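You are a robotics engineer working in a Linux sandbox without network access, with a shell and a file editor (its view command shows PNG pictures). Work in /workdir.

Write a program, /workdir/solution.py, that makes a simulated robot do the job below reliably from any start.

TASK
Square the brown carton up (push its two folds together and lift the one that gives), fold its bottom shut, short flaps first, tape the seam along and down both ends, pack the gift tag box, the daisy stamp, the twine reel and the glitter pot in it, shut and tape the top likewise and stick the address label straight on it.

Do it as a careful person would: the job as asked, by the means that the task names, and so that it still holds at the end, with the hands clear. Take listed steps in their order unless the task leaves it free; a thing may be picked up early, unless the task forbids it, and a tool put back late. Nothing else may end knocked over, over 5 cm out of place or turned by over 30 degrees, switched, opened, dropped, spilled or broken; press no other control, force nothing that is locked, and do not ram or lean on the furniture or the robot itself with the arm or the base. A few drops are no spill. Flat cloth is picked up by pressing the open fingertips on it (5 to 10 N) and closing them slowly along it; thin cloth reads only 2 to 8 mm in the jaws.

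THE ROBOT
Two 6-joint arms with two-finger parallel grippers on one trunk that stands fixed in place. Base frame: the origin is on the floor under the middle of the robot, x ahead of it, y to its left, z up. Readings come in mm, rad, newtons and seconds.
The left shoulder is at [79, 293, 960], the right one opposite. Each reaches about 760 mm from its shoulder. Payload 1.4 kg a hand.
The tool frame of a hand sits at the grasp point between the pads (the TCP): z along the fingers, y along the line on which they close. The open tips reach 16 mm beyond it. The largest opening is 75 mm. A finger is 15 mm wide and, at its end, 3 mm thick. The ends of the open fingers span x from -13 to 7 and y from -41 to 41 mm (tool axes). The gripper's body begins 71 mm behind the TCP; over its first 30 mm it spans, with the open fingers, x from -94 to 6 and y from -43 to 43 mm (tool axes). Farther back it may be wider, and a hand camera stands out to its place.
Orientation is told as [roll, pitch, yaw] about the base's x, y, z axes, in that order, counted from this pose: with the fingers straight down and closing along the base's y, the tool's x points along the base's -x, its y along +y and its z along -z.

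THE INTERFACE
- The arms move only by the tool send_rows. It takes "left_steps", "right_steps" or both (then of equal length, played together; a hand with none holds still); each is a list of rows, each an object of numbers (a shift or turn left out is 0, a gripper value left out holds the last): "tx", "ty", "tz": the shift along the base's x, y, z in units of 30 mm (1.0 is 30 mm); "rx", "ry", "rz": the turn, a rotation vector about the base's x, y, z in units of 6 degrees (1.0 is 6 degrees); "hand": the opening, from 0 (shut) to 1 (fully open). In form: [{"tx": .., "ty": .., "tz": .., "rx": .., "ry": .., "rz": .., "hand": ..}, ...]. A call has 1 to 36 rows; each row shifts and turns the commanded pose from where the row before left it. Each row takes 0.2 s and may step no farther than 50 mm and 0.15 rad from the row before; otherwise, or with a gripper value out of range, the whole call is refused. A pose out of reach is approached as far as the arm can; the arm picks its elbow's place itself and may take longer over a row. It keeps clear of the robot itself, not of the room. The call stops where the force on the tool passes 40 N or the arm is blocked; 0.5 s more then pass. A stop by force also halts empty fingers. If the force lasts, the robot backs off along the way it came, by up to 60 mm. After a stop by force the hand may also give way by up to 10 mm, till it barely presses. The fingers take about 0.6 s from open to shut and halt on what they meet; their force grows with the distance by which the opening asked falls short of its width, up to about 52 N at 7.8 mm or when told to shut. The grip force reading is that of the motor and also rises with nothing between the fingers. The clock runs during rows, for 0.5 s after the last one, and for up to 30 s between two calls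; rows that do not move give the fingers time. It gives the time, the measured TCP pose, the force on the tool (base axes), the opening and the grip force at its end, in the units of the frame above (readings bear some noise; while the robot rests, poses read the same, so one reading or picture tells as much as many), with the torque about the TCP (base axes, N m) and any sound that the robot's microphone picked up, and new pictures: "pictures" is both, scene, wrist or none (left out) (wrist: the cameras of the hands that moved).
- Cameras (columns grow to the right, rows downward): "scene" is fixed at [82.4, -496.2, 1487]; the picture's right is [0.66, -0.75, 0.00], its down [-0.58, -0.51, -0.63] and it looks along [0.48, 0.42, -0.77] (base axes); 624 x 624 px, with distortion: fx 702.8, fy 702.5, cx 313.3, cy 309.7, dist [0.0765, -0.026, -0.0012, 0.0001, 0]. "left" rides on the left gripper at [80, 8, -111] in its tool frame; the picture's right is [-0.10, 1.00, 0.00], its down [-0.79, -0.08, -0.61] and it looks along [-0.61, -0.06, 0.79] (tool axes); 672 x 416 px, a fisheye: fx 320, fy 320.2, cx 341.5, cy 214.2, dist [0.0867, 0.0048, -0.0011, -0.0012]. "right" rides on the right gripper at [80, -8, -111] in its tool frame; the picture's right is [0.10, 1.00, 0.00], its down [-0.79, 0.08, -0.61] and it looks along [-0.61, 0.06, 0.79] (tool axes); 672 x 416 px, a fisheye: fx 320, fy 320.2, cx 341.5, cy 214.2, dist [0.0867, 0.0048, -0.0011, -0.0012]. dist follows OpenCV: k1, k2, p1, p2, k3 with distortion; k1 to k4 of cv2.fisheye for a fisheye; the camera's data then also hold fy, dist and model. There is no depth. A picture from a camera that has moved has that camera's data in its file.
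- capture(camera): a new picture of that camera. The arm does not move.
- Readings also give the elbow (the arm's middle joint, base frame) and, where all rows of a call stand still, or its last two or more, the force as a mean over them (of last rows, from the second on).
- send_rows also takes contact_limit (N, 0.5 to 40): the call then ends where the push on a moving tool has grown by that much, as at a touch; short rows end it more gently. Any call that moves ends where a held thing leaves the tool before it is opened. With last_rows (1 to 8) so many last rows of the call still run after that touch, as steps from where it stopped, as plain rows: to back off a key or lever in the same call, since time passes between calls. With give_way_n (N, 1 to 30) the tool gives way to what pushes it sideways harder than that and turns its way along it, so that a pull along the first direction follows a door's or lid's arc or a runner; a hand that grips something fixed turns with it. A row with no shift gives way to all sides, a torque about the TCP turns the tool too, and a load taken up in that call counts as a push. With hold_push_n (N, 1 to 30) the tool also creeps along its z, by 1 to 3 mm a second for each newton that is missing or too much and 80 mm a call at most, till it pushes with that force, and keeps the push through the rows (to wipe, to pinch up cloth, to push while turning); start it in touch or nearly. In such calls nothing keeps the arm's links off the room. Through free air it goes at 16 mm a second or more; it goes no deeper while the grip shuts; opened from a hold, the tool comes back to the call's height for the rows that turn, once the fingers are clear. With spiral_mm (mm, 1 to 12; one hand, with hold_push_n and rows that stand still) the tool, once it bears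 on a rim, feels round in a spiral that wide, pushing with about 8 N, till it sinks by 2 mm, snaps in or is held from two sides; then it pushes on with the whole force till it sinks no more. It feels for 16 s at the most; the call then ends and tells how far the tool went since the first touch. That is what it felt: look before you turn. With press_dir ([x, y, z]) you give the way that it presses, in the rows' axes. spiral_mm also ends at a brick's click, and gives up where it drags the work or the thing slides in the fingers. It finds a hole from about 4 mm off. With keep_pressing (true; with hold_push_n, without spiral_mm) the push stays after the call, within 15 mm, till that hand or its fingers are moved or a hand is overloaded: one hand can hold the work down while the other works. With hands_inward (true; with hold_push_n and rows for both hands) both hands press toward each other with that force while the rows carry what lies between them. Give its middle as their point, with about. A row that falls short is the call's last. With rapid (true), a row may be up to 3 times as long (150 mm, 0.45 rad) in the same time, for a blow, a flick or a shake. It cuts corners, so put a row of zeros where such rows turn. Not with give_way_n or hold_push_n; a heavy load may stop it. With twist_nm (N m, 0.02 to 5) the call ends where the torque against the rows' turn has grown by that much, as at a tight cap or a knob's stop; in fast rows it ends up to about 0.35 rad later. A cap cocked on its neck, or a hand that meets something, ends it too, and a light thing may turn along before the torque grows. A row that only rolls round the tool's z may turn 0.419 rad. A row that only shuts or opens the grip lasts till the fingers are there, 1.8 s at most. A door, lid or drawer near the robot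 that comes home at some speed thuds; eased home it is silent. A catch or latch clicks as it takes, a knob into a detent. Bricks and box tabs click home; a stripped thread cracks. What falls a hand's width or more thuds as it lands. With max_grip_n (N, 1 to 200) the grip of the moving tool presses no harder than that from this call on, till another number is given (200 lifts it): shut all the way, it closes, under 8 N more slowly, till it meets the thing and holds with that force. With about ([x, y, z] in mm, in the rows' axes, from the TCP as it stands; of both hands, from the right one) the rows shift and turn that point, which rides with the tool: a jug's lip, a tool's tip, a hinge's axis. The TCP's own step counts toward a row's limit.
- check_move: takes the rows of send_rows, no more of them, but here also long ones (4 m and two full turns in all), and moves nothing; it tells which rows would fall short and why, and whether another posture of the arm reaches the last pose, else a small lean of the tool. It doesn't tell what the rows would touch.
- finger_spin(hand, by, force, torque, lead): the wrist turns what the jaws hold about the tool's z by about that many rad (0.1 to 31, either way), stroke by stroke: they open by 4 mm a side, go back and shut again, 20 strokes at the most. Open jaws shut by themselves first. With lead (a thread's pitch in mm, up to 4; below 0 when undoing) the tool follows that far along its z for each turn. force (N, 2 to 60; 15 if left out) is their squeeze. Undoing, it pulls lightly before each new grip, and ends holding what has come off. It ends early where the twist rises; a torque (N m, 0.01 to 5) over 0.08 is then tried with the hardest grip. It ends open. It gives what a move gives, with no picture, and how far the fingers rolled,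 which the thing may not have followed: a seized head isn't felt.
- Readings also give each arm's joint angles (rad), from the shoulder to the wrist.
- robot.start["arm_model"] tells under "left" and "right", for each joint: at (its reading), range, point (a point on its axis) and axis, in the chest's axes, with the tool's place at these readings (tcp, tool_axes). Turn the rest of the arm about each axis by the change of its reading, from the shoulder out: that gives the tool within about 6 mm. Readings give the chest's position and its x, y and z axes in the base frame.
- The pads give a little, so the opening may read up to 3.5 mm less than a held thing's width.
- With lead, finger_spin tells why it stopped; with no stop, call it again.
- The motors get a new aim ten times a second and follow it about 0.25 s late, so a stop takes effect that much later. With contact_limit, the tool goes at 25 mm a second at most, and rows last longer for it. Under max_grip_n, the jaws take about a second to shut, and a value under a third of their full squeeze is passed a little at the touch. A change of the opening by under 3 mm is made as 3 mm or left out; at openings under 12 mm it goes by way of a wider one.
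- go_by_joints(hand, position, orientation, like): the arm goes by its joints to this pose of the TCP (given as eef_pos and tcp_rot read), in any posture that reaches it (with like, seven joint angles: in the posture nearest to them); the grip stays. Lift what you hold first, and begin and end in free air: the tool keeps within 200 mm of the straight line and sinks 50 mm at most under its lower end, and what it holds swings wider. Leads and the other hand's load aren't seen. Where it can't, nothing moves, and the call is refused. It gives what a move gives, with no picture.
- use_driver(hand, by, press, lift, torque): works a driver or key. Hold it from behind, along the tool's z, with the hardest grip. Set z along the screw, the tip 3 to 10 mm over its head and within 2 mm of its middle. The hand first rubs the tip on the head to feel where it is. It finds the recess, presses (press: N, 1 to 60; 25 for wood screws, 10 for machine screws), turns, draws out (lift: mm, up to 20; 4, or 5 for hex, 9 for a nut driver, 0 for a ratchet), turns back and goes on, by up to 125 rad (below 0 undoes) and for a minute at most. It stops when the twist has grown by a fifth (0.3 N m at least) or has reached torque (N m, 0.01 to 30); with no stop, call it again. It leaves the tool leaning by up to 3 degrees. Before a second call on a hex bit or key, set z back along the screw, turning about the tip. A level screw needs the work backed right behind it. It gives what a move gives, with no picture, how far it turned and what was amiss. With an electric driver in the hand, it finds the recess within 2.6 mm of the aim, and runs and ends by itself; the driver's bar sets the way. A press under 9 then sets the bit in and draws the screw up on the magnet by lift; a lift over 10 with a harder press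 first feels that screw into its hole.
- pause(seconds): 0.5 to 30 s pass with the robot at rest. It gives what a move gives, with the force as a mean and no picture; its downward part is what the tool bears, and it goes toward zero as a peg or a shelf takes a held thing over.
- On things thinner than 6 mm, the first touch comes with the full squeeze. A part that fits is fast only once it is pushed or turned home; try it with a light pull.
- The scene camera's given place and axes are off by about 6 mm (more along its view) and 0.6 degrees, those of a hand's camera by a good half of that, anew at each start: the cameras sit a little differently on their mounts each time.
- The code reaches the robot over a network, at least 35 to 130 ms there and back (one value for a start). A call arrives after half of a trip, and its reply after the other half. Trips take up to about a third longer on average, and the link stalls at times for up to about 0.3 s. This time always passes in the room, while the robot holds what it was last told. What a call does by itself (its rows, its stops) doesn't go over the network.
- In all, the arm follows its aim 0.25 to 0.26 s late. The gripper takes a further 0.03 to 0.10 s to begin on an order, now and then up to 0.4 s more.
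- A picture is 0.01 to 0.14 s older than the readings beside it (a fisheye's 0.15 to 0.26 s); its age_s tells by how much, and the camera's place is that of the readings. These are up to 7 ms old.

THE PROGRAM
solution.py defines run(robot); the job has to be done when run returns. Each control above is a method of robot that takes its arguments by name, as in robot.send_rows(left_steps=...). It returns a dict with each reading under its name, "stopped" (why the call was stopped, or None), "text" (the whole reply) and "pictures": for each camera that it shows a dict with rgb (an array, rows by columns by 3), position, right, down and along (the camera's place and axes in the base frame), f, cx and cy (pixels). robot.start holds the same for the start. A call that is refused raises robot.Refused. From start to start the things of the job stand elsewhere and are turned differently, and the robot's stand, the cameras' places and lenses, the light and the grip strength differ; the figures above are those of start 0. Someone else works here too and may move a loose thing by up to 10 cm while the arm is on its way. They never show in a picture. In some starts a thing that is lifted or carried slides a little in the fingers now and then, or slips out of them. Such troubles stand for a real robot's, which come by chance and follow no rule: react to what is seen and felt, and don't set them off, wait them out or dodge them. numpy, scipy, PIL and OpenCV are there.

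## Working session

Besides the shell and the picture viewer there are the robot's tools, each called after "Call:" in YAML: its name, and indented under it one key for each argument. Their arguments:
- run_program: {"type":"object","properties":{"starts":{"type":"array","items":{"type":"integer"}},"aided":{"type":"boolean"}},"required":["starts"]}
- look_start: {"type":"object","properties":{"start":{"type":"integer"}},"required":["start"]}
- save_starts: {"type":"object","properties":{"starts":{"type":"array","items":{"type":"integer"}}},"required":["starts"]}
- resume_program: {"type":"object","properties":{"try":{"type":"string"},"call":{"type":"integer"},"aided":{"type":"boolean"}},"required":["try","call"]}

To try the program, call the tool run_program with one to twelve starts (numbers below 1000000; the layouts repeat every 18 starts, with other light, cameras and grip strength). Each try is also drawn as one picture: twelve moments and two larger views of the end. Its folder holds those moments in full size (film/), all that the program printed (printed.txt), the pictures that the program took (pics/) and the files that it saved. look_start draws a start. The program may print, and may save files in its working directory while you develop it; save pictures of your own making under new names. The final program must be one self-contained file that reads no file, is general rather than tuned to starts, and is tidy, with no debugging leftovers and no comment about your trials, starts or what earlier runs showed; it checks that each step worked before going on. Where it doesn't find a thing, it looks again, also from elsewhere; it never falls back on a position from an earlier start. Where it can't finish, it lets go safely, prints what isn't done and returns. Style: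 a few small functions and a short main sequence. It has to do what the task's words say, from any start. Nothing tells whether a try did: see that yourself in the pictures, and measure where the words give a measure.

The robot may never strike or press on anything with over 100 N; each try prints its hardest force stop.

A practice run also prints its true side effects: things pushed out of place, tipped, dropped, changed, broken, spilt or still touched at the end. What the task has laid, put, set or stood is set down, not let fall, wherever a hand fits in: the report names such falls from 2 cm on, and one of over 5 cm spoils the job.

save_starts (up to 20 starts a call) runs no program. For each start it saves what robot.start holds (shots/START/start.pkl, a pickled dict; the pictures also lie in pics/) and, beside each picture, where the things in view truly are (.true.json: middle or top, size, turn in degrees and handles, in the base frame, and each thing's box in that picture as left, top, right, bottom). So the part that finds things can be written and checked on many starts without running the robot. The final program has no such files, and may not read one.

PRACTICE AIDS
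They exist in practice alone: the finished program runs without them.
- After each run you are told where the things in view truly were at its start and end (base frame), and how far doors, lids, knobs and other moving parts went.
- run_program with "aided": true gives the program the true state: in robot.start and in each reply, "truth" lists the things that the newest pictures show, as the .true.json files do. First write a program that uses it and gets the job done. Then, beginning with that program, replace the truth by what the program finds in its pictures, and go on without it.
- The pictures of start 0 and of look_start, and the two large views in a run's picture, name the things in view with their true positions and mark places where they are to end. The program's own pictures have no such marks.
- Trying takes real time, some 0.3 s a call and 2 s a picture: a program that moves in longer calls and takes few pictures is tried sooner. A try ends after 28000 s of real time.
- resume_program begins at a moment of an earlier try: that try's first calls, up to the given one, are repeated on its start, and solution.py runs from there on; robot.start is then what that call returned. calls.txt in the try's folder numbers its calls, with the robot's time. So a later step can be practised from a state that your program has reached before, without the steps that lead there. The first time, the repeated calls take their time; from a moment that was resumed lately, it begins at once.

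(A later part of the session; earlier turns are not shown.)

```bash
cd /workdir && ls . src dev runs && cat src/a_geom.py src/b_arm.py src/c_rig.py
```

```text
.:
__pycache__
build.sh
dev
pics
runs
shots
solution.py
src
start0
truthtab.py
v

dev:
calres.pkl
calsets.pkl
common.py
e1.py
e_cal.py
harness.py
sheet.py
t1.py
t2.py
t3.py
t4.py
t5.py
t6.py
t7.py
t8.py
t9.py

runs:
002_start1
003_start16
004_start16
004_start5
005_start16
006_start16
007_start16
008_start16
009_start16

src:
a_geom.py
b_arm.py
c_rig.py
d_mat.py
e_cal.py
import cv2
import numpy as np
from scipy import ndimage
from scipy.optimize import least_squares
from scipy.spatial.transform import Rotation

TABLE = 740.0
X, Y, Z = np.eye(3)
DOWN = np.diag([-1.0, 1.0, -1.0])


class Trouble(Exception):
    """A step could not be done."""


# ---------------------------------------------------------------- geometry

def vec(*values):
    return np.array(values, float)


def unit(v):
    return v / np.linalg.norm(v, axis=-1, keepdims=True)


def turn(axis, degrees):
    return Rotation.from_rotvec(np.radians(degrees) * np.asarray(axis, float)).as_matrix()


def rotvec(R):
    return Rotation.from_matrix(R).as_rotvec()


def pose(p=(0, 0, 0), R=np.eye(3)):
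    T = np.eye(4)
    T[:3, :3], T[:3, 3] = R, p
    return T


def inv(T):
    return pose(-T[:3, :3].T @ T[:3, 3], T[:3, :3].T)


def apply(T, points):
    return np.asarray(points, float) @ T[:3, :3].T + T[:3, 3]


def nudge(six):
    """The small motion given by a shift (mm) and a rotation vector (rad)."""
    return pose(six[:3], Rotation.from_rotvec(six[3:6]).as_matrix())


def flat_pose(x, y, degrees, z=TABLE):
    return pose((x, y, z), turn(Z, degrees))


def heading(T):
    return np.degrees(np.arctan2(T[1, 0], T[0, 0]))


def wrap(degrees, period=360):
    return (degrees + period / 2) % period - period / 2


class View:
    """A picture with the lens and the place of its camera."""

    def __init__(self, picture, T=None):
        self.rgb = picture["rgb"]
        self.focal = vec(picture["f"], picture["fy"])
        self.centre = vec(picture["cx"], picture["cy"])
        self.dist = np.array(picture["dist"], float)
        self.fisheye = picture["model"] == "fisheye"
        axes = np.column_stack([picture[k] for k in ("right", "down", "along")])
        self.told = pose(picture["position"], Rotation.from_matrix(axes).as_matrix())
        self.T = self.told if T is None else T

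    def project(self, points, T=None):
        """Pixels of points; those behind the camera land far outside the picture."""
        p = apply(inv(self.T if T is None else T), points)
        x, y, z = p[..., 0], p[..., 1], p[..., 2]
        k = self.dist
        if self.fisheye:
            r = np.hypot(x, y) + 1e-9
            a = np.arctan2(r, z)
            s = a * (1 + k[0] * a**2 + k[1] * a**4 + k[2] * a**6 + k[3] * a**8) / r
            u, v, seen = x * s, y * s, a < 1.35
        else:
            x, y = x / np.maximum(z, 1), y / np.maximum(z, 1)
            r2 = x * x + y * y
            s = 1 + k[0] * r2 + k[1] * r2**2 + k[4] * r2**3
            u = x * s + 2 * k[2] * x * y + k[3] * (r2 + 2 * x * x)
            v = y * s + k[2] * (r2 + 2 * y * y) + 2 * k[3] * x * y
            seen = r2 < 1.2
        return np.where(seen[..., None], np.stack([u, v], -1) * self.focal + self.centre, -9999.0)

    def rays(self, pixels):
        K = vec(self.focal[0], 0, self.centre[0], 0, self.focal[1], self.centre[1], 0, 0, 1).reshape(3, 3)
        undistort = cv2.fisheye.undistortPoints if self.fisheye else cv2.undistortPoints
        xy = undistort(np.asarray(pixels, float).reshape(-1, 1, 2), K, self.dist).reshape(-1, 2)
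        return unit(np.column_stack([xy, np.ones(len(xy))])) @ self.T[:3, :3].T

    def at_height(self, pixels, z):
        d = self.rays(pixels)
        return self.T[:3, 3] + d * ((z - self.T[2, 3]) / d[:, 2:])

    def sample(self, image, points, T=None):
        px = self.project(points, T).astype(np.float32)
        px = px.reshape(px.shape[0], -1, 2)
        out = cv2.remap(image, px[..., 0], px[..., 1], cv2.INTER_LINEAR)
        return out.reshape(np.shape(points)[:-1] + image.shape[2:])

    def rectify(self, image, plane, xs, ys):
        """The image as it falls on the x-y plane of a frame: rows follow ys, columns xs."""
        gx, gy = np.meshgrid(xs, ys)
        return self.sample(image, apply(plane, np.stack([gx, gy, 0 * gx], -1)))


# ---------------------------------------------------------------- arms

LINKS = vec([0, 0, 0], [20, 0, 0], [0, 0, 264], [245, 0, 60], [74, 0, 0], [0, 0, 0])
AXES = vec(Z, Y, Y, Y, Z, X)
FLANGE = pose((166.3, 0, -44), vec([0, 0, 1], [0, 1, 0], [-1, 0, 0]))
LOW = vec(-2.5, -1.536, -1.536, -1.536, -1.536, -2.06)
HIGH = vec(2.5, 2.06, 1.483, 1.536, 1.536, 2.06)
MASSES = vec(0, 1.3, 0.9, 0.46, 0.35, 0.8)
CENTRES = vec([0, 0, 0], [0, 0, 132], [125, 0, 55], [60, 0, 0], [10, 0, 0], [80, 0, 0])
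SAG = np.radians([0.07, 0.07, 0.06, 0.3, 0.45, 0.45])
# Spread of an arm's unknowns: joint offsets, camera mount, stand, sag.
SPREAD = np.r_[np.radians([0.4, 0.4, 0.4, 2.5, 2.5, 2.5]), [2.5] * 3, [0.005] * 3, 15, 15, 3, 0.001, 0.001, 0.006, SAG * 0.3]


class Arm:
    """One arm: its kinematics, the errors of its readings and the pose that it was last told."""

    def __init__(self, side):
        self.side = side
        self.sign = 1 if side == "right" else -1
        self.base = vec(60, -300 * self.sign, 960)
        self.aim = None
        self.opening = 1.0
        self.errors = np.zeros(len(SPREAD))

    def read(self, reply):
        def get(name):
            return np.array(reply[f"{self.side}_{name}"], float)

        self.reading = pose(get("eef_pos"), Rotation.from_euler("xyz", get("tcp_rot")).as_matrix() @ DOWN)
        self.force, self.width = get("wrist_force"), float(get("gripper_width"))
        q = get("joint angles")
        self.q = vec(self.sign * q[0], q[1], q[3] - np.pi / 2, q[4], self.sign * (np.pi / 2 - q[5]), self.sign * q[6])
        if self.aim is None:
            self.aim = self.reading

    def frames(self, q):
        T, out = pose(self.base), []
        for link, axis, angle in zip(LINKS, AXES, q):
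            T = T @ pose(link, cv2.Rodrigues(axis * angle)[0])
            out.append(T)
        return out + [T @ FLANGE]

    def joints(self, T):
        """Joint angles for a tool pose, and their least distance from a limit (negative: out of reach)."""
        W = T @ inv(FLANGE)
        p = W[:3, 3] - self.base
        yaw = np.arctan2(p[1], p[0])
        R = cv2.Rodrigues(-yaw * Z)[0] @ W[:3, :3]
        swing = np.arcsin(np.clip(R[1, 0], -1, 1))
        pitch = np.arctan2(-R[2, 0], R[0, 0])
        roll = np.arctan2(-R[1, 2], R[1, 1])
        r, h = np.hypot(p[0], p[1]) - 20 - 74 * np.cos(pitch), p[2] + 74 * np.sin(pitch)
        upper, fore, span = 264.0, np.hypot(245, 60), np.hypot(r, h)
        bend = np.arccos(np.clip((span**2 - upper**2 - fore**2) / (2 * upper * fore), -1, 1))
        shoulder = np.arctan2(r, h) - np.arctan2(fore * np.sin(bend), upper + fore * np.cos(bend))
        elbow = bend - np.arctan2(245, 60)
        q = vec(yaw, shoulder, elbow, pitch - shoulder - elbow, swing, roll)
        return q, min((q - LOW).min(), (HIGH - q).min(), (upper + fore - 6 - span) / 100)

    def weight_torques(self, q):
        frames = np.array(self.frames(q)[:6])
        centres = np.einsum("nij,nj->ni", frames[:, :3, :3], CENTRES) + frames[:, :3, 3]
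        outer = np.triu(np.ones((6, 6))) * MASSES
        moments = outer @ centres - outer.sum(1)[:, None] * frames[:, :3, 3]
        return np.einsum("ni,nij,nj->n", np.cross(moments, -0.00981 * Z), frames[:, :3, :3], AXES)

    def true(self, told=None, errors=None):
        """Where the tool really is when it reads the pose told."""
        e = self.errors if errors is None else errors
        q = self.joints(self.reading if told is None else told)[0]
        T = self.frames(q + e[:6] + (SAG + e[18:]) * self.weight_torques(q))[-1]
        return pose(self.base) @ nudge(e[12:18]) @ pose(-self.base) @ T

    def told(self, T):
        """The reading at which the tool really has the pose T."""
        told = T
        for _ in range(3):
            told = told @ inv(self.true(told)) @ T
        return told

    def camera(self, view, reading, errors=None):
        e = self.errors if errors is None else errors
        return self.true(reading, e) @ inv(reading) @ view.told @ nudge(e[6:12])

    def margin(self, T):
        return self.joints(T)[1]

    def bearing(self, p):
        return np.degrees(np.arctan2(p[1] - self.base[1], p[0] - self.base[0]))


TIP = vec(-3, 0, 16)


def facing(along, camera_side):
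    """The tool's axes with the fingers along one direction and the camera on the given side."""
    z = unit(vec(*along))
    x = unit(camera_side - z * (z @ camera_side))
    return np.column_stack([x, np.cross(z, x), z])


def tip_at(point, R):
    return pose(point - R @ TIP, R)


# ---------------------------------------------------------------- moving

def between(A, B, share):
    R = Rotation.from_rotvec(share * rotvec(B[:3, :3] @ A[:3, :3].T)).as_matrix() @ A[:3, :3]
    return pose(A[:3, 3] + share * (B[:3, 3] - A[:3, 3]), R)


def gap(A, B):
    """Distance (mm) and angle (degrees) from one pose to another."""
    return np.linalg.norm(B[:3, 3] - A[:3, 3]), np.degrees(np.linalg.norm(rotvec(B[:3, :3] @ A[:3, :3].T)))


def row(A, B, opening):
    step = [*(B[:3, 3] - A[:3, 3]) / 30, *np.degrees(rotvec(B[:3, :3] @ A[:3, :3].T)) / 6, opening]
    return dict(zip(("tx", "ty", "tz", "rx", "ry", "rz", "hand"), map(float, step)))


class Rig:
    """The robot with both arms."""

    def __init__(self, robot):
        self.robot = robot
        self.left, self.right = self.arms = Arm("left"), Arm("right")
        self.mat = self.scene_camera = None
        self.take(robot.start)

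    def take(self, reply):
        self.reply = reply
        for arm in self.arms:
            arm.read(reply)

    def play(self, tracks, **options):
        """Sends poses, one a row, for one or both arms. Returns why it was stopped, if it was."""
        count = max(len(track) for track in tracks.values())
        for first in range(0, count, 36):
            steps = {}
            for arm, track in tracks.items():
                part = [arm.aim] + [track[min(i, len(track) - 1)] for i in range(first, min(first + 36, count))]
                steps[arm.side + "_steps"] = [row(A, B, arm.opening) for A, B in zip(part, part[1:])]
                arm.aim = part[-1]
            self.take(self.robot.send_rows(**steps, **options))
            if self.reply["stopped"]:
                for arm in tracks:
                    arm.aim = arm.reading
                return self.reply["stopped"]
        return None

    def follow(self, paths, speed=30, **options):
        """Moves arms through true poses, as many for each, at speed mm a row."""
        tracks = {arm: [] for arm in paths}
        last = {arm: arm.true(arm.aim) for arm in paths}
        for goals in zip(*paths.values()):
            far = np.max([gap(last[arm], T) for arm, T in zip(paths, goals)], axis=0)
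            n = int(max(far[0] / speed, far[1] / min(speed / 3, 7))) + 1
            for arm, T in zip(paths, goals):
                tracks[arm] += [arm.told(between(last[arm], T, (i + 1) / n)) for i in range(n)]
                last[arm] = T
        for arm in tracks:
            worst = min(tracks[arm], key=arm.margin)
            if arm.margin(worst) < 0:
                note("OUT OF REACH", arm.side, arm.margin(worst), worst[:3, 3], arm.joints(worst)[0])
        return self.play(tracks, **options)

    def move(self, goals, speed=30, **options):
        return self.follow({arm: [T] for arm, T in goals.items()}, speed, **options)

    def settle(self, goals, within=1.5):
        """Brings hands to poses in spite of the joints' friction."""
        for _ in range(4):
            if all(gap(arm.true(), T)[0] < within for arm, T in goals.items()):
                break
            self.play({arm: [arm.aim @ inv(arm.reading) @ arm.told(T)] for arm, T in goals.items()})

    def grip(self, openings, rows=3, **options):
        for arm, opening in openings.items():
            arm.opening = opening
        return self.play({arm: [arm.aim] * rows for arm in openings}, **options)

    def park(self, *arms):
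        self.move({arm: pose((270, -arm.sign * 300, 1010), turn(Y, -15) @ DOWN) for arm in arms}, speed=45)

    def look(self, arm=None):
        if arm is None:
            return View(self.robot.capture(camera="scene")["pictures"]["scene"], self.scene_camera)
        self.take(self.robot.pause(seconds=0.5))
        view = View(self.robot.capture(camera=arm.side)["pictures"][arm.side])
        view.T = arm.camera(view, arm.reading)
        return view
```

```bash
cd /workdir && cat src/d_mat.py src/e_cal.py dev/harness.py build.sh dev/sheet.py dev/common.py
```

```text
# ---------------------------------------------------------------- the cutting mat as a measuring target

MAT = vec(200, 230)
GRID = 20.0


def hsv(rgb):
    """Hue in degrees, saturation and value from 0 to 1."""
    return cv2.split(cv2.cvtColor(cv2.GaussianBlur(rgb, (3, 3), 0).astype(np.float32) / 255, cv2.COLOR_RGB2HSV))


def green(view):
    h, s, v = hsv(view.rgb)
    return ((h > 115) & (h < 178) & (s > 0.17) & (v > 0.08)).astype(np.float32)


def largest(mask):
    count, labels, stats, _ = cv2.connectedComponentsWithStats(mask.astype(np.uint8))
    return labels == 1 + np.argmax(stats[1:, cv2.CC_STAT_AREA]) if count > 1 else np.zeros(mask.shape, bool)


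def grid_marks(view, mat, reach):
    """Where the mat's lines show: points on them, their normals, and the pixels at which they were found."""
    nx, ny = np.round(MAT / GRID - 1, 1)
    xs, ys = GRID * np.arange(-nx, nx + 0.1), GRID * np.arange(-ny, ny + 0.1)
    points = [(x, y + GRID / 2, 0) for x in xs for y in ys[:-1]]
    normals = [X] * len(points)
    points += [(x + GRID / 2, y, 0) for x in xs[:-1] for y in ys]
    normals += [Y] * (len(points) - len(normals))
    points, normals = np.array(points), np.array(normals)
    across = np.arange(-reach - 3, reach + 3.01, 0.5)
    along = np.cross(Z, normals)[:, None, None] * np.linspace(-6, 6, 9)[:, None]
    patch = apply(mat, points[:, None, None] + normals[:, None, None] * across[:, None, None] + along)
    clear = view.sample(green(view), patch).mean((1, 2)) > 0.97
    light = np.log(view.sample(view.rgb.astype(np.float32).sum(2), patch).mean(2) + 1)
    light = cv2.GaussianBlur(light, (0, 0), 1.2, sigmaY=0.01)
    ridge = light[:, 6:-6] - (light[:, :-12] + light[:, 12:]) / 2
    top = np.clip(ridge.argmax(1), 1, ridge.shape[1] - 2)
    a, b, c = (ridge[np.arange(len(top)), top + k] for k in (-1, 0, 1))
    offset = across[6:-6][top] + 0.25 * (a - c) / np.minimum(a - 2 * b + c, -1e-6)
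    found, beside = (view.project(apply(mat, points + normals * (offset[:, None] + k))) for k in (0, GRID))
    good = clear & (b > 0.02) & (b >= a) & (b >= c) & (np.linalg.norm(found - beside, axis=1) > 7)
    return apply(mat, points[good]), normals[good] @ mat[:3, :3].T, found[good]


def line_errors(view, T, points, normals, pixels):
    """Pixel distances of found marks from the lines on which they belong."""
    at = view.project(points, T)
    tangent = unit(view.project(points + np.cross(Z, normals), T) - at + 1e-9)
    return (pixels - at)[:, 0] * tangent[:, 1] - (pixels - at)[:, 1] * tangent[:, 0]


def lock_on_grid(view, mat, reaches=(7, 4, 3)):
    """Moves the view's camera till the grid fits. Returns the marks that fit."""
    for reach in reaches:
        marks = grid_marks(view, mat, reach)
        if len(marks[0]) < 25:
            return None

        def errors(six):
            return np.r_[line_errors(view, view.T @ nudge(six), *marks), six[:3] / 40, six[3:] * 10]

        fit = least_squares(errors, np.zeros(6), loss="cauchy", f_scale=reach / 6, x_scale=[1, 1, 1, 0.003, 0.003, 0.003])
        view.T = view.T @ nudge(fit.x)
    good = np.abs(fit.fun[:-6]) < 1.0
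    return [part[good] for part in marks] if good.sum() >= 25 and good.mean() > 0.7 else None


def find_mat(view):
    """The mat's pose, with x pointing away from the robot. Corrects the view's camera by the grid."""
    xs, ys = np.arange(0, 1100, 2.0), np.arange(-700, 800, 2.0)
    seen = view.rectify(green(view), pose((0, 0, TABLE)), xs, ys) > 0.5
    seen = cv2.morphologyEx(seen.astype(np.uint8), cv2.MORPH_OPEN, np.ones((3, 3)))
    rows, cols = np.nonzero(seen)
    if len(rows) < 3000:
        return None
    points = np.column_stack([xs[cols], ys[rows]])[::3]
    best = 0, None
    for degrees in np.arange(-70, 70, 0.5):
        R = turn(Z, degrees)[:2, :2]
        score, middle = 0, []
        for values, half in zip((points @ R).T, MAT.astype(int)):
            counts = np.bincount((values + 1500).astype(int), minlength=3000).astype(float)
            rise = np.convolve(counts, np.r_[np.ones(6), -2 * np.ones(6)], "same")
            fall = np.convolve(counts, np.r_[-2 * np.ones(6), np.ones(6)], "same")
            both = rise[:-2 * half] + fall[2 * half:]
            score += both.max()
            middle.append(both.argmax() + half - 1500)
        if score > best[0]:
            best = score, flat_pose(*R @ middle, degrees)
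    mat = best[1]
    if not lock_on_grid(view, mat):
        return None
    slip = view.told @ inv(view.T)
    yaw = flat_pose(0, 0, heading(slip), 0)
    moved = np.mean([apply(slip, p) - apply(yaw, p) for p in (mat[:3, 3], view.T[:3, 3])], axis=0)
    back = pose(moved * (1, 1, 0), yaw[:3, :3])
    view.T = back @ view.T
    return back @ mat


def tan(view):
    h, s, v = hsv(view.rgb)
    return ((h > 15) & (h < 55) & (s > 0.24) & (v > 0.2)).astype(np.float32)


def mat_map(view, mat):
    """The table seen from above, 2 mm a pixel: 1 on the bare mat, -1 off it, 0 where unknown."""
    span = np.arange(-500, 500, 2.0)
    chart = view.rectify(green(view) - tan(view), mat, span, span)
    chart[np.abs(span) > MAT[1]] = -1
    chart[:, np.abs(span) > MAT[0]] = -1
    return chart


def catch_grid(view, mat, doubt):
    """Tries tilts, turns and heights of the camera till the mat's lines fall on one lattice, and shifts that onto the grid."""
    light = np.log(view.rgb.astype(np.float32).sum(2) + 1)
    ridge = cv2.GaussianBlur(light, (0, 0), 0.8) - cv2.GaussianBlur(light, (0, 0), 2.5)
    T = inv(mat) @ view.T
    rows, cols = np.nonzero((ridge > 0.012) & (cv2.erode(green(view), np.ones((11, 11))) > 0))
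    if len(rows) < 300:
        return False
    rays = view.rays(np.column_stack([cols, rows])) @ mat[:3, :3]
    rays = rays[-rays[:, 2] > T[2, 3] / 520]
    rays = rays[::len(rays) // 700 + 1].astype(np.float32)
    tilts, best = np.arange(-doubt, doubt + 0.1), (-1,)
    trials = [(turn(Z, yaw), T[2, 3] + lift) for yaw in tilts[::2] for lift in range(-21, 22, 7)]
    spread = np.float32([R[:2, :2] * height * 2 * np.pi / GRID for R, height in trials])
    for R in (turn(X, a) @ turn(Y, b) for a in tilts for b in tilts):
        d = rays @ R.T.astype(np.float32)
        phase = spread @ (d[:, :2] / -d[:, 2:]).T
        waves = np.cos(phase).sum(2) + 1j * np.sin(phase).sum(2)
        k = np.abs(waves).sum(1).argmax()
        if np.abs(waves[k]).sum() > best[0]:
            best = np.abs(waves[k]).sum(), trials[k][0] @ R, trials[k][1], np.angle(waves[k])
    _, R, height, phase = best
    place = T[:2, 3] + wrap(MAT - phase * GRID / (2 * np.pi) - T[:2, 3], GRID)
    view.T = mat @ pose((*place, height), R @ T[:3, :3])
    return True


def choose_cell(view, mat, chart):
    """Shifts the camera by whole cells to where the mat's outline fits the chart."""
    kind = (green(view) - tan(view))[2::4, 2::4]
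    rows, cols = np.nonzero(kind)
    hits = apply(inv(mat), view.at_height(np.column_stack([cols, rows]) * 4 + 2, TABLE))[:, :2]
    shifts = [GRID * vec(i, j) for i in range(-2, 3) for j in range(-2, 3)]
    scores = [ndimage.map_coordinates(chart, ((hits + shift + 500) / 2).T[::-1], order=0) @ kind[rows, cols] for shift in shifts]
    view.T = pose(mat[:3, :2] @ shifts[np.argmax(scores)]) @ view.T


def lock_hand_view(view, mat, chart):
    """Finds a hand camera's true pose from the mat. Returns the marks that fit, or None."""
    if not catch_grid(view, mat, 8):
        return None
    choose_cell(view, mat, chart)
    marks = lock_on_grid(view, mat, (5, 3, 3))
    return marks if marks and len(marks[0]) > 60 and line_errors(view, view.T, *marks).std() < 0.33 else None


def survey_poses(rig, arm, mount):
    """Hand poses of varied posture from which the camera sees the bare part of the mat."""
    poses = []
    for tilt, swing, roll, height in ((5, 0, 0, 270), (10, 25, 55, 250), (25, -10, 85, 300), (0, -25, 30, 230),
                                      (30, 0, -10, 330), (5, -25, -55, 250), (20, 15, -85, 290), (0, 25, -30, 230)):
        options = []
        for more in range(0, 50, 5):
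            for spot in ((60, 0), (60, 100), (60, -100), (0, 0), (0, 130), (0, -130), (-80, 130), (-80, -130)):
                target = apply(rig.mat, (*spot, 0))
                R = turn(Z, arm.bearing(target)) @ turn(Y, -tilt - more) @ turn(X, swing) @ turn(Z, roll) @ DOWN
                look = R @ mount[:3, :3] @ unit(vec(0, -0.3, 1))
                T = pose(target + look * height / max(-look[2], 0.5) * -1 - R @ mount[:3, 3], R)
                if arm.margin(T) > 0.12 and T[2, 3] > TABLE + 110 and apply(inv(rig.mat), T[:3, 3])[0] < 60 and T[0, 3] > 220:
                    options.append((more + np.hypot(spot[0] - 60, spot[1]) / 8, T))
        if options:
            poses.append(min(options, key=lambda option: option[0])[1])
    return poses


def fit_arm(arm, shots, mat, chart):
    """Fits the arm's errors to its pictures of the mat. Returns how many of them agree with the fit."""
    shots = [(view, reading) for view, reading in shots if lock_hand_view(view, mat, chart)]

    def misses(x):
        offs = [inv(view.T) @ arm.camera(view, reading, x * SPREAD) for view, reading in shots]
        return np.reshape([np.r_[T[:3, 3] / 0.6, rotvec(T[:3, :3]) / 0.002] for T in offs], (-1, 6))

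    x = np.zeros(len(SPREAD))
    for loss in ("soft_l1", "linear"):
        x = least_squares(lambda x: np.r_[misses(x).ravel(), x], x, loss=loss, max_nfev=25).x
        note(np.linalg.norm(misses(x), axis=1))
        shots = [shot for shot, miss in zip(shots, misses(x)) if np.linalg.norm(miss) < 7]
    arm.errors = x * SPREAD
    return len(shots)


def calibrate(rig):
    """Measures the scene camera and both arms against the mat."""
    rig.park(*rig.arms)
    scene = rig.look()
    rig.mat = find_mat(scene)
    if rig.mat is None:
        raise Trouble("the cutting mat was not found")
    rig.scene_camera = scene.T
    chart = mat_map(scene, rig.mat)
    for arm in rig.arms:
        mount = inv(arm.reading) @ rig.look(arm).told
        shots = []
        for T in survey_poses(rig, arm, mount):
            rig.move({arm: T}, speed=45)
            shots.append((rig.look(arm), arm.reading))
        agree = fit_arm(arm, shots, rig.mat, chart)
        note(arm.side, len(shots), agree, np.degrees(arm.errors[:6]), arm.errors[6:9], arm.errors[12:15])
        if agree < 4:
            raise Trouble(f"the {arm.side} arm could not be measured against the mat")
        rig.park(arm)


# ---- development harness
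import pickle, json, os, time, traceback
np.set_printoptions(precision=1, suppress=True, linewidth=200)
import sys, types, base64, io
MOD = sys.modules['job'] = types.ModuleType('job')
for _n, _c in list(globals().items()):
    if isinstance(_c, type) and _c.__module__ == __name__:
        _c.__module__ = 'job'; setattr(MOD, _n, _c)
class Counted:
    def __init__(self, robot, n=0):
        self._r, self.n, self.start, self.Refused, self.last, self.t = robot, n, robot.start, robot.Refused, robot.start, 0
        self.shots = []
    def __getattr__(self, name):
        f = getattr(self._r, name)
        def g(**kw):
            self.n += 1
            r = f(**kw)
            self.last = r; self.t = r.get('t', self.t)
            with open('trace.txt', 'a') as o:
                o.write(f"{self.n} t={self.t} {name} {[(k, len(v) if 'steps' in k else v) for k, v in kw.items()]} stopped={r.get('stopped')} " + ' '.join(f"{s[0].upper()} {r.get(s+'_eef_pos')} F{r.get(s+'_wrist_force')} w{r.get(s+'_gripper_width')}" for s in ('left', 'right') if s+'_steps' in kw) + ' ' + ' | '.join(l for l in r['text'].split('\n') if not any(l.startswith(w) for w in ('t:', 'left_', 'right_', 'chest', 'left joints allow', 'right joints allow', 'taken'))) + '\n')
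            return r
        return g
ROBOT = [None]
def note(*a):
    with open('log.txt', 'a') as o:
        print(f'[{ROBOT[0].n}]', *a, file=o)
def checkpoint(rig, name):
    r, rig.robot = rig.robot, None
    reply, rig.reply = rig.reply, None
    pickle.dump((r.n, rig), open(f'ck_{name}.pkl', 'wb'))
    rig.robot, rig.reply = r, reply
    note('CHECKPOINT', name, 't', r.t)
def begin(robot):
    if not CK:
        ROBOT[0] = Counted(robot)
        return Rig(ROBOT[0])
    n, rig = pickle.loads(base64.b64decode(CK))
    rig.robot = ROBOT[0] = Counted(robot, n)
    rig.take(robot.pause(seconds=0.5)); ROBOT[0].n += 1
    return rig
def things(rig):
    return {t['name'].replace('brown carton ', ''): t for t in rig.robot.last.get('truth', [])}
def snap(rig, name, arm=None):
    v = rig.look(arm)
    k = len([f for f in os.listdir('.') if f.startswith('s_') and f.endswith('.png')])
    cv2.imwrite(f's_{k:02d}_{name}.png', v.rgb[..., ::-1])
    T = things(rig)
    pickle.dump(dict(view=v.__dict__, truth=T, arms={a.side: (a.true(), a.q, a.width) for a in rig.arms}), open(f's_{k:02d}_{name}.pkl', 'wb'))
    c = T.get('brown carton')
    note(name, (c['centre'], c['yaw'], c['tilt']) if c else '', ' '.join(f"{''.join(w[0] for w in n.split()[:2])}{t['now']:.0f}" for n, t in sorted(T.items(), key=lambda i: i[0].split()[1:]) if 'now' in t),
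         '| L', rig.left.true()[:3, 3], rig.left.force, 'R', rig.right.true()[:3, 3], rig.right.force)
    return v

def state(rig, name):
    rig.take(rig.robot.pause(seconds=0.5))
    T = things(rig); c = T.get('brown carton')
    note(name, (c['centre'], c['yaw'], c['tilt']) if c else '', ' '.join(f"{''.join(w[0] for w in n.split()[:2])}{t['now']:.1f}" for n, t in sorted(T.items(), key=lambda i: i[0].split()[1:]) if 'now' in t),
         '| L', apply(rig.left.true(), TIP), np.array(rig.reply['left_mean force']), 'R', apply(rig.right.true(), TIP), np.array(rig.reply['right_mean force']))
def wall(rig):
    T = things(rig)
    return T['left wall']['now'] if 'left wall' in T else T['right wall']['now'] if 'right wall' in T else 180 - T['back wall']['now']
#!/bin/bash
# usage: build.sh experiment [checkpoint file]
cd /workdir; cat src/[a-y]*.py dev/harness.py $1 > solution.py
if [ -n "$2" ]; then echo "CK = '$(base64 -w0 $2)'" >> solution.py; grep "CHECKPOINT $(basename $2 .pkl | cut -c4-) " $(dirname $2)/log.txt; else echo "CK = ''" >> solution.py; fi
python3 -m py_compile solution.py
from common import *
import re
d=sorted(glob.glob('/workdir/runs/*'),key=os.path.getmtime)[-1] if sys.argv[1]=='last' else '/workdir/runs/'+sys.argv[1]
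fs=sorted(glob.glob(d+'/s_*.png'))
sel=sys.argv[2] if len(sys.argv)>2 else ''
if sel: fs=[fs[int(i)] for i in sel.split(',') if int(i)<len(fs)]
crop=[int(x) for x in sys.argv[3].split(',')] if len(sys.argv)>3 else [60,100,540,580]
size=int(sys.argv[4]) if len(sys.argv)>4 else 380
cols=int(sys.argv[5]) if len(sys.argv)>5 else 4
ims=[]
for f in fs:
    im=cv2.imread(f)[...,::-1]
    if im.shape[0]==624: im=im[crop[1]:crop[3],crop[0]:crop[2]]
    im=cv2.resize(im,(size,int(size*im.shape[0]/im.shape[1])),interpolation=cv2.INTER_AREA if size<im.shape[1] else cv2.INTER_CUBIC)
    cv2.putText(im,os.path.basename(f)[2:-4],(3,14),0,.5,(255,255,0),1);ims.append(im)
save('a',grid(ims,cols));print(d)
import sys,glob,pickle,json,os
sys.path.insert(0,'/workdir')
def load(*parts):
    g={}
    for f in sorted(glob.glob('/workdir/src/*.py')):
        if not parts or os.path.basename(f)[0] in parts:
            exec(compile(open(f).read(),f,'exec'),g)
    return g
import numpy as np,cv2
def start(s): return pickle.load(open(f'/workdir/shots/{s}/start.pkl','rb'))
def truth(s):
    seen={}
    for c in ['scene','left','right']:
        for t in json.load(open(f'/workdir/shots/{s}/pics/000_{c}.true.json'))['things']: seen[t['name']]=t
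    return seen
def pic(path):
    d=json.load(open(path[:-4]+'.json')); d['rgb']=cv2.imread(path)[...,::-1].copy(); return d
def save(name,im,f=1):
    if im.ndim==2: im=np.dstack([im]*3)
    if f!=1: im=cv2.resize(im,None,fx=f,fy=f,interpolation=cv2.INTER_CUBIC if f>1 else cv2.INTER_AREA)
    cv2.imwrite('/workdir/v/'+name+'.png',np.clip(im,0,255).astype(np.uint8)[...,::-1])
def grid(ims,cols):
    h=max(i.shape[0] for i in ims);w=max(i.shape[1] for i in ims)
    ims=[np.pad(i if i.ndim==3 else np.dstack([i]*3),((0,h-i.shape[0]),(0,w-i.shape[1]),(0,0))) for i in ims]
    while len(ims)%cols: ims.append(ims[0]*0)
    return np.vstack([np.hstack(ims[i:i+cols]) for i in range(0,len(ims),cols)])
np.set_printoptions(precision=2,suppress=True,linewidth=160)
```

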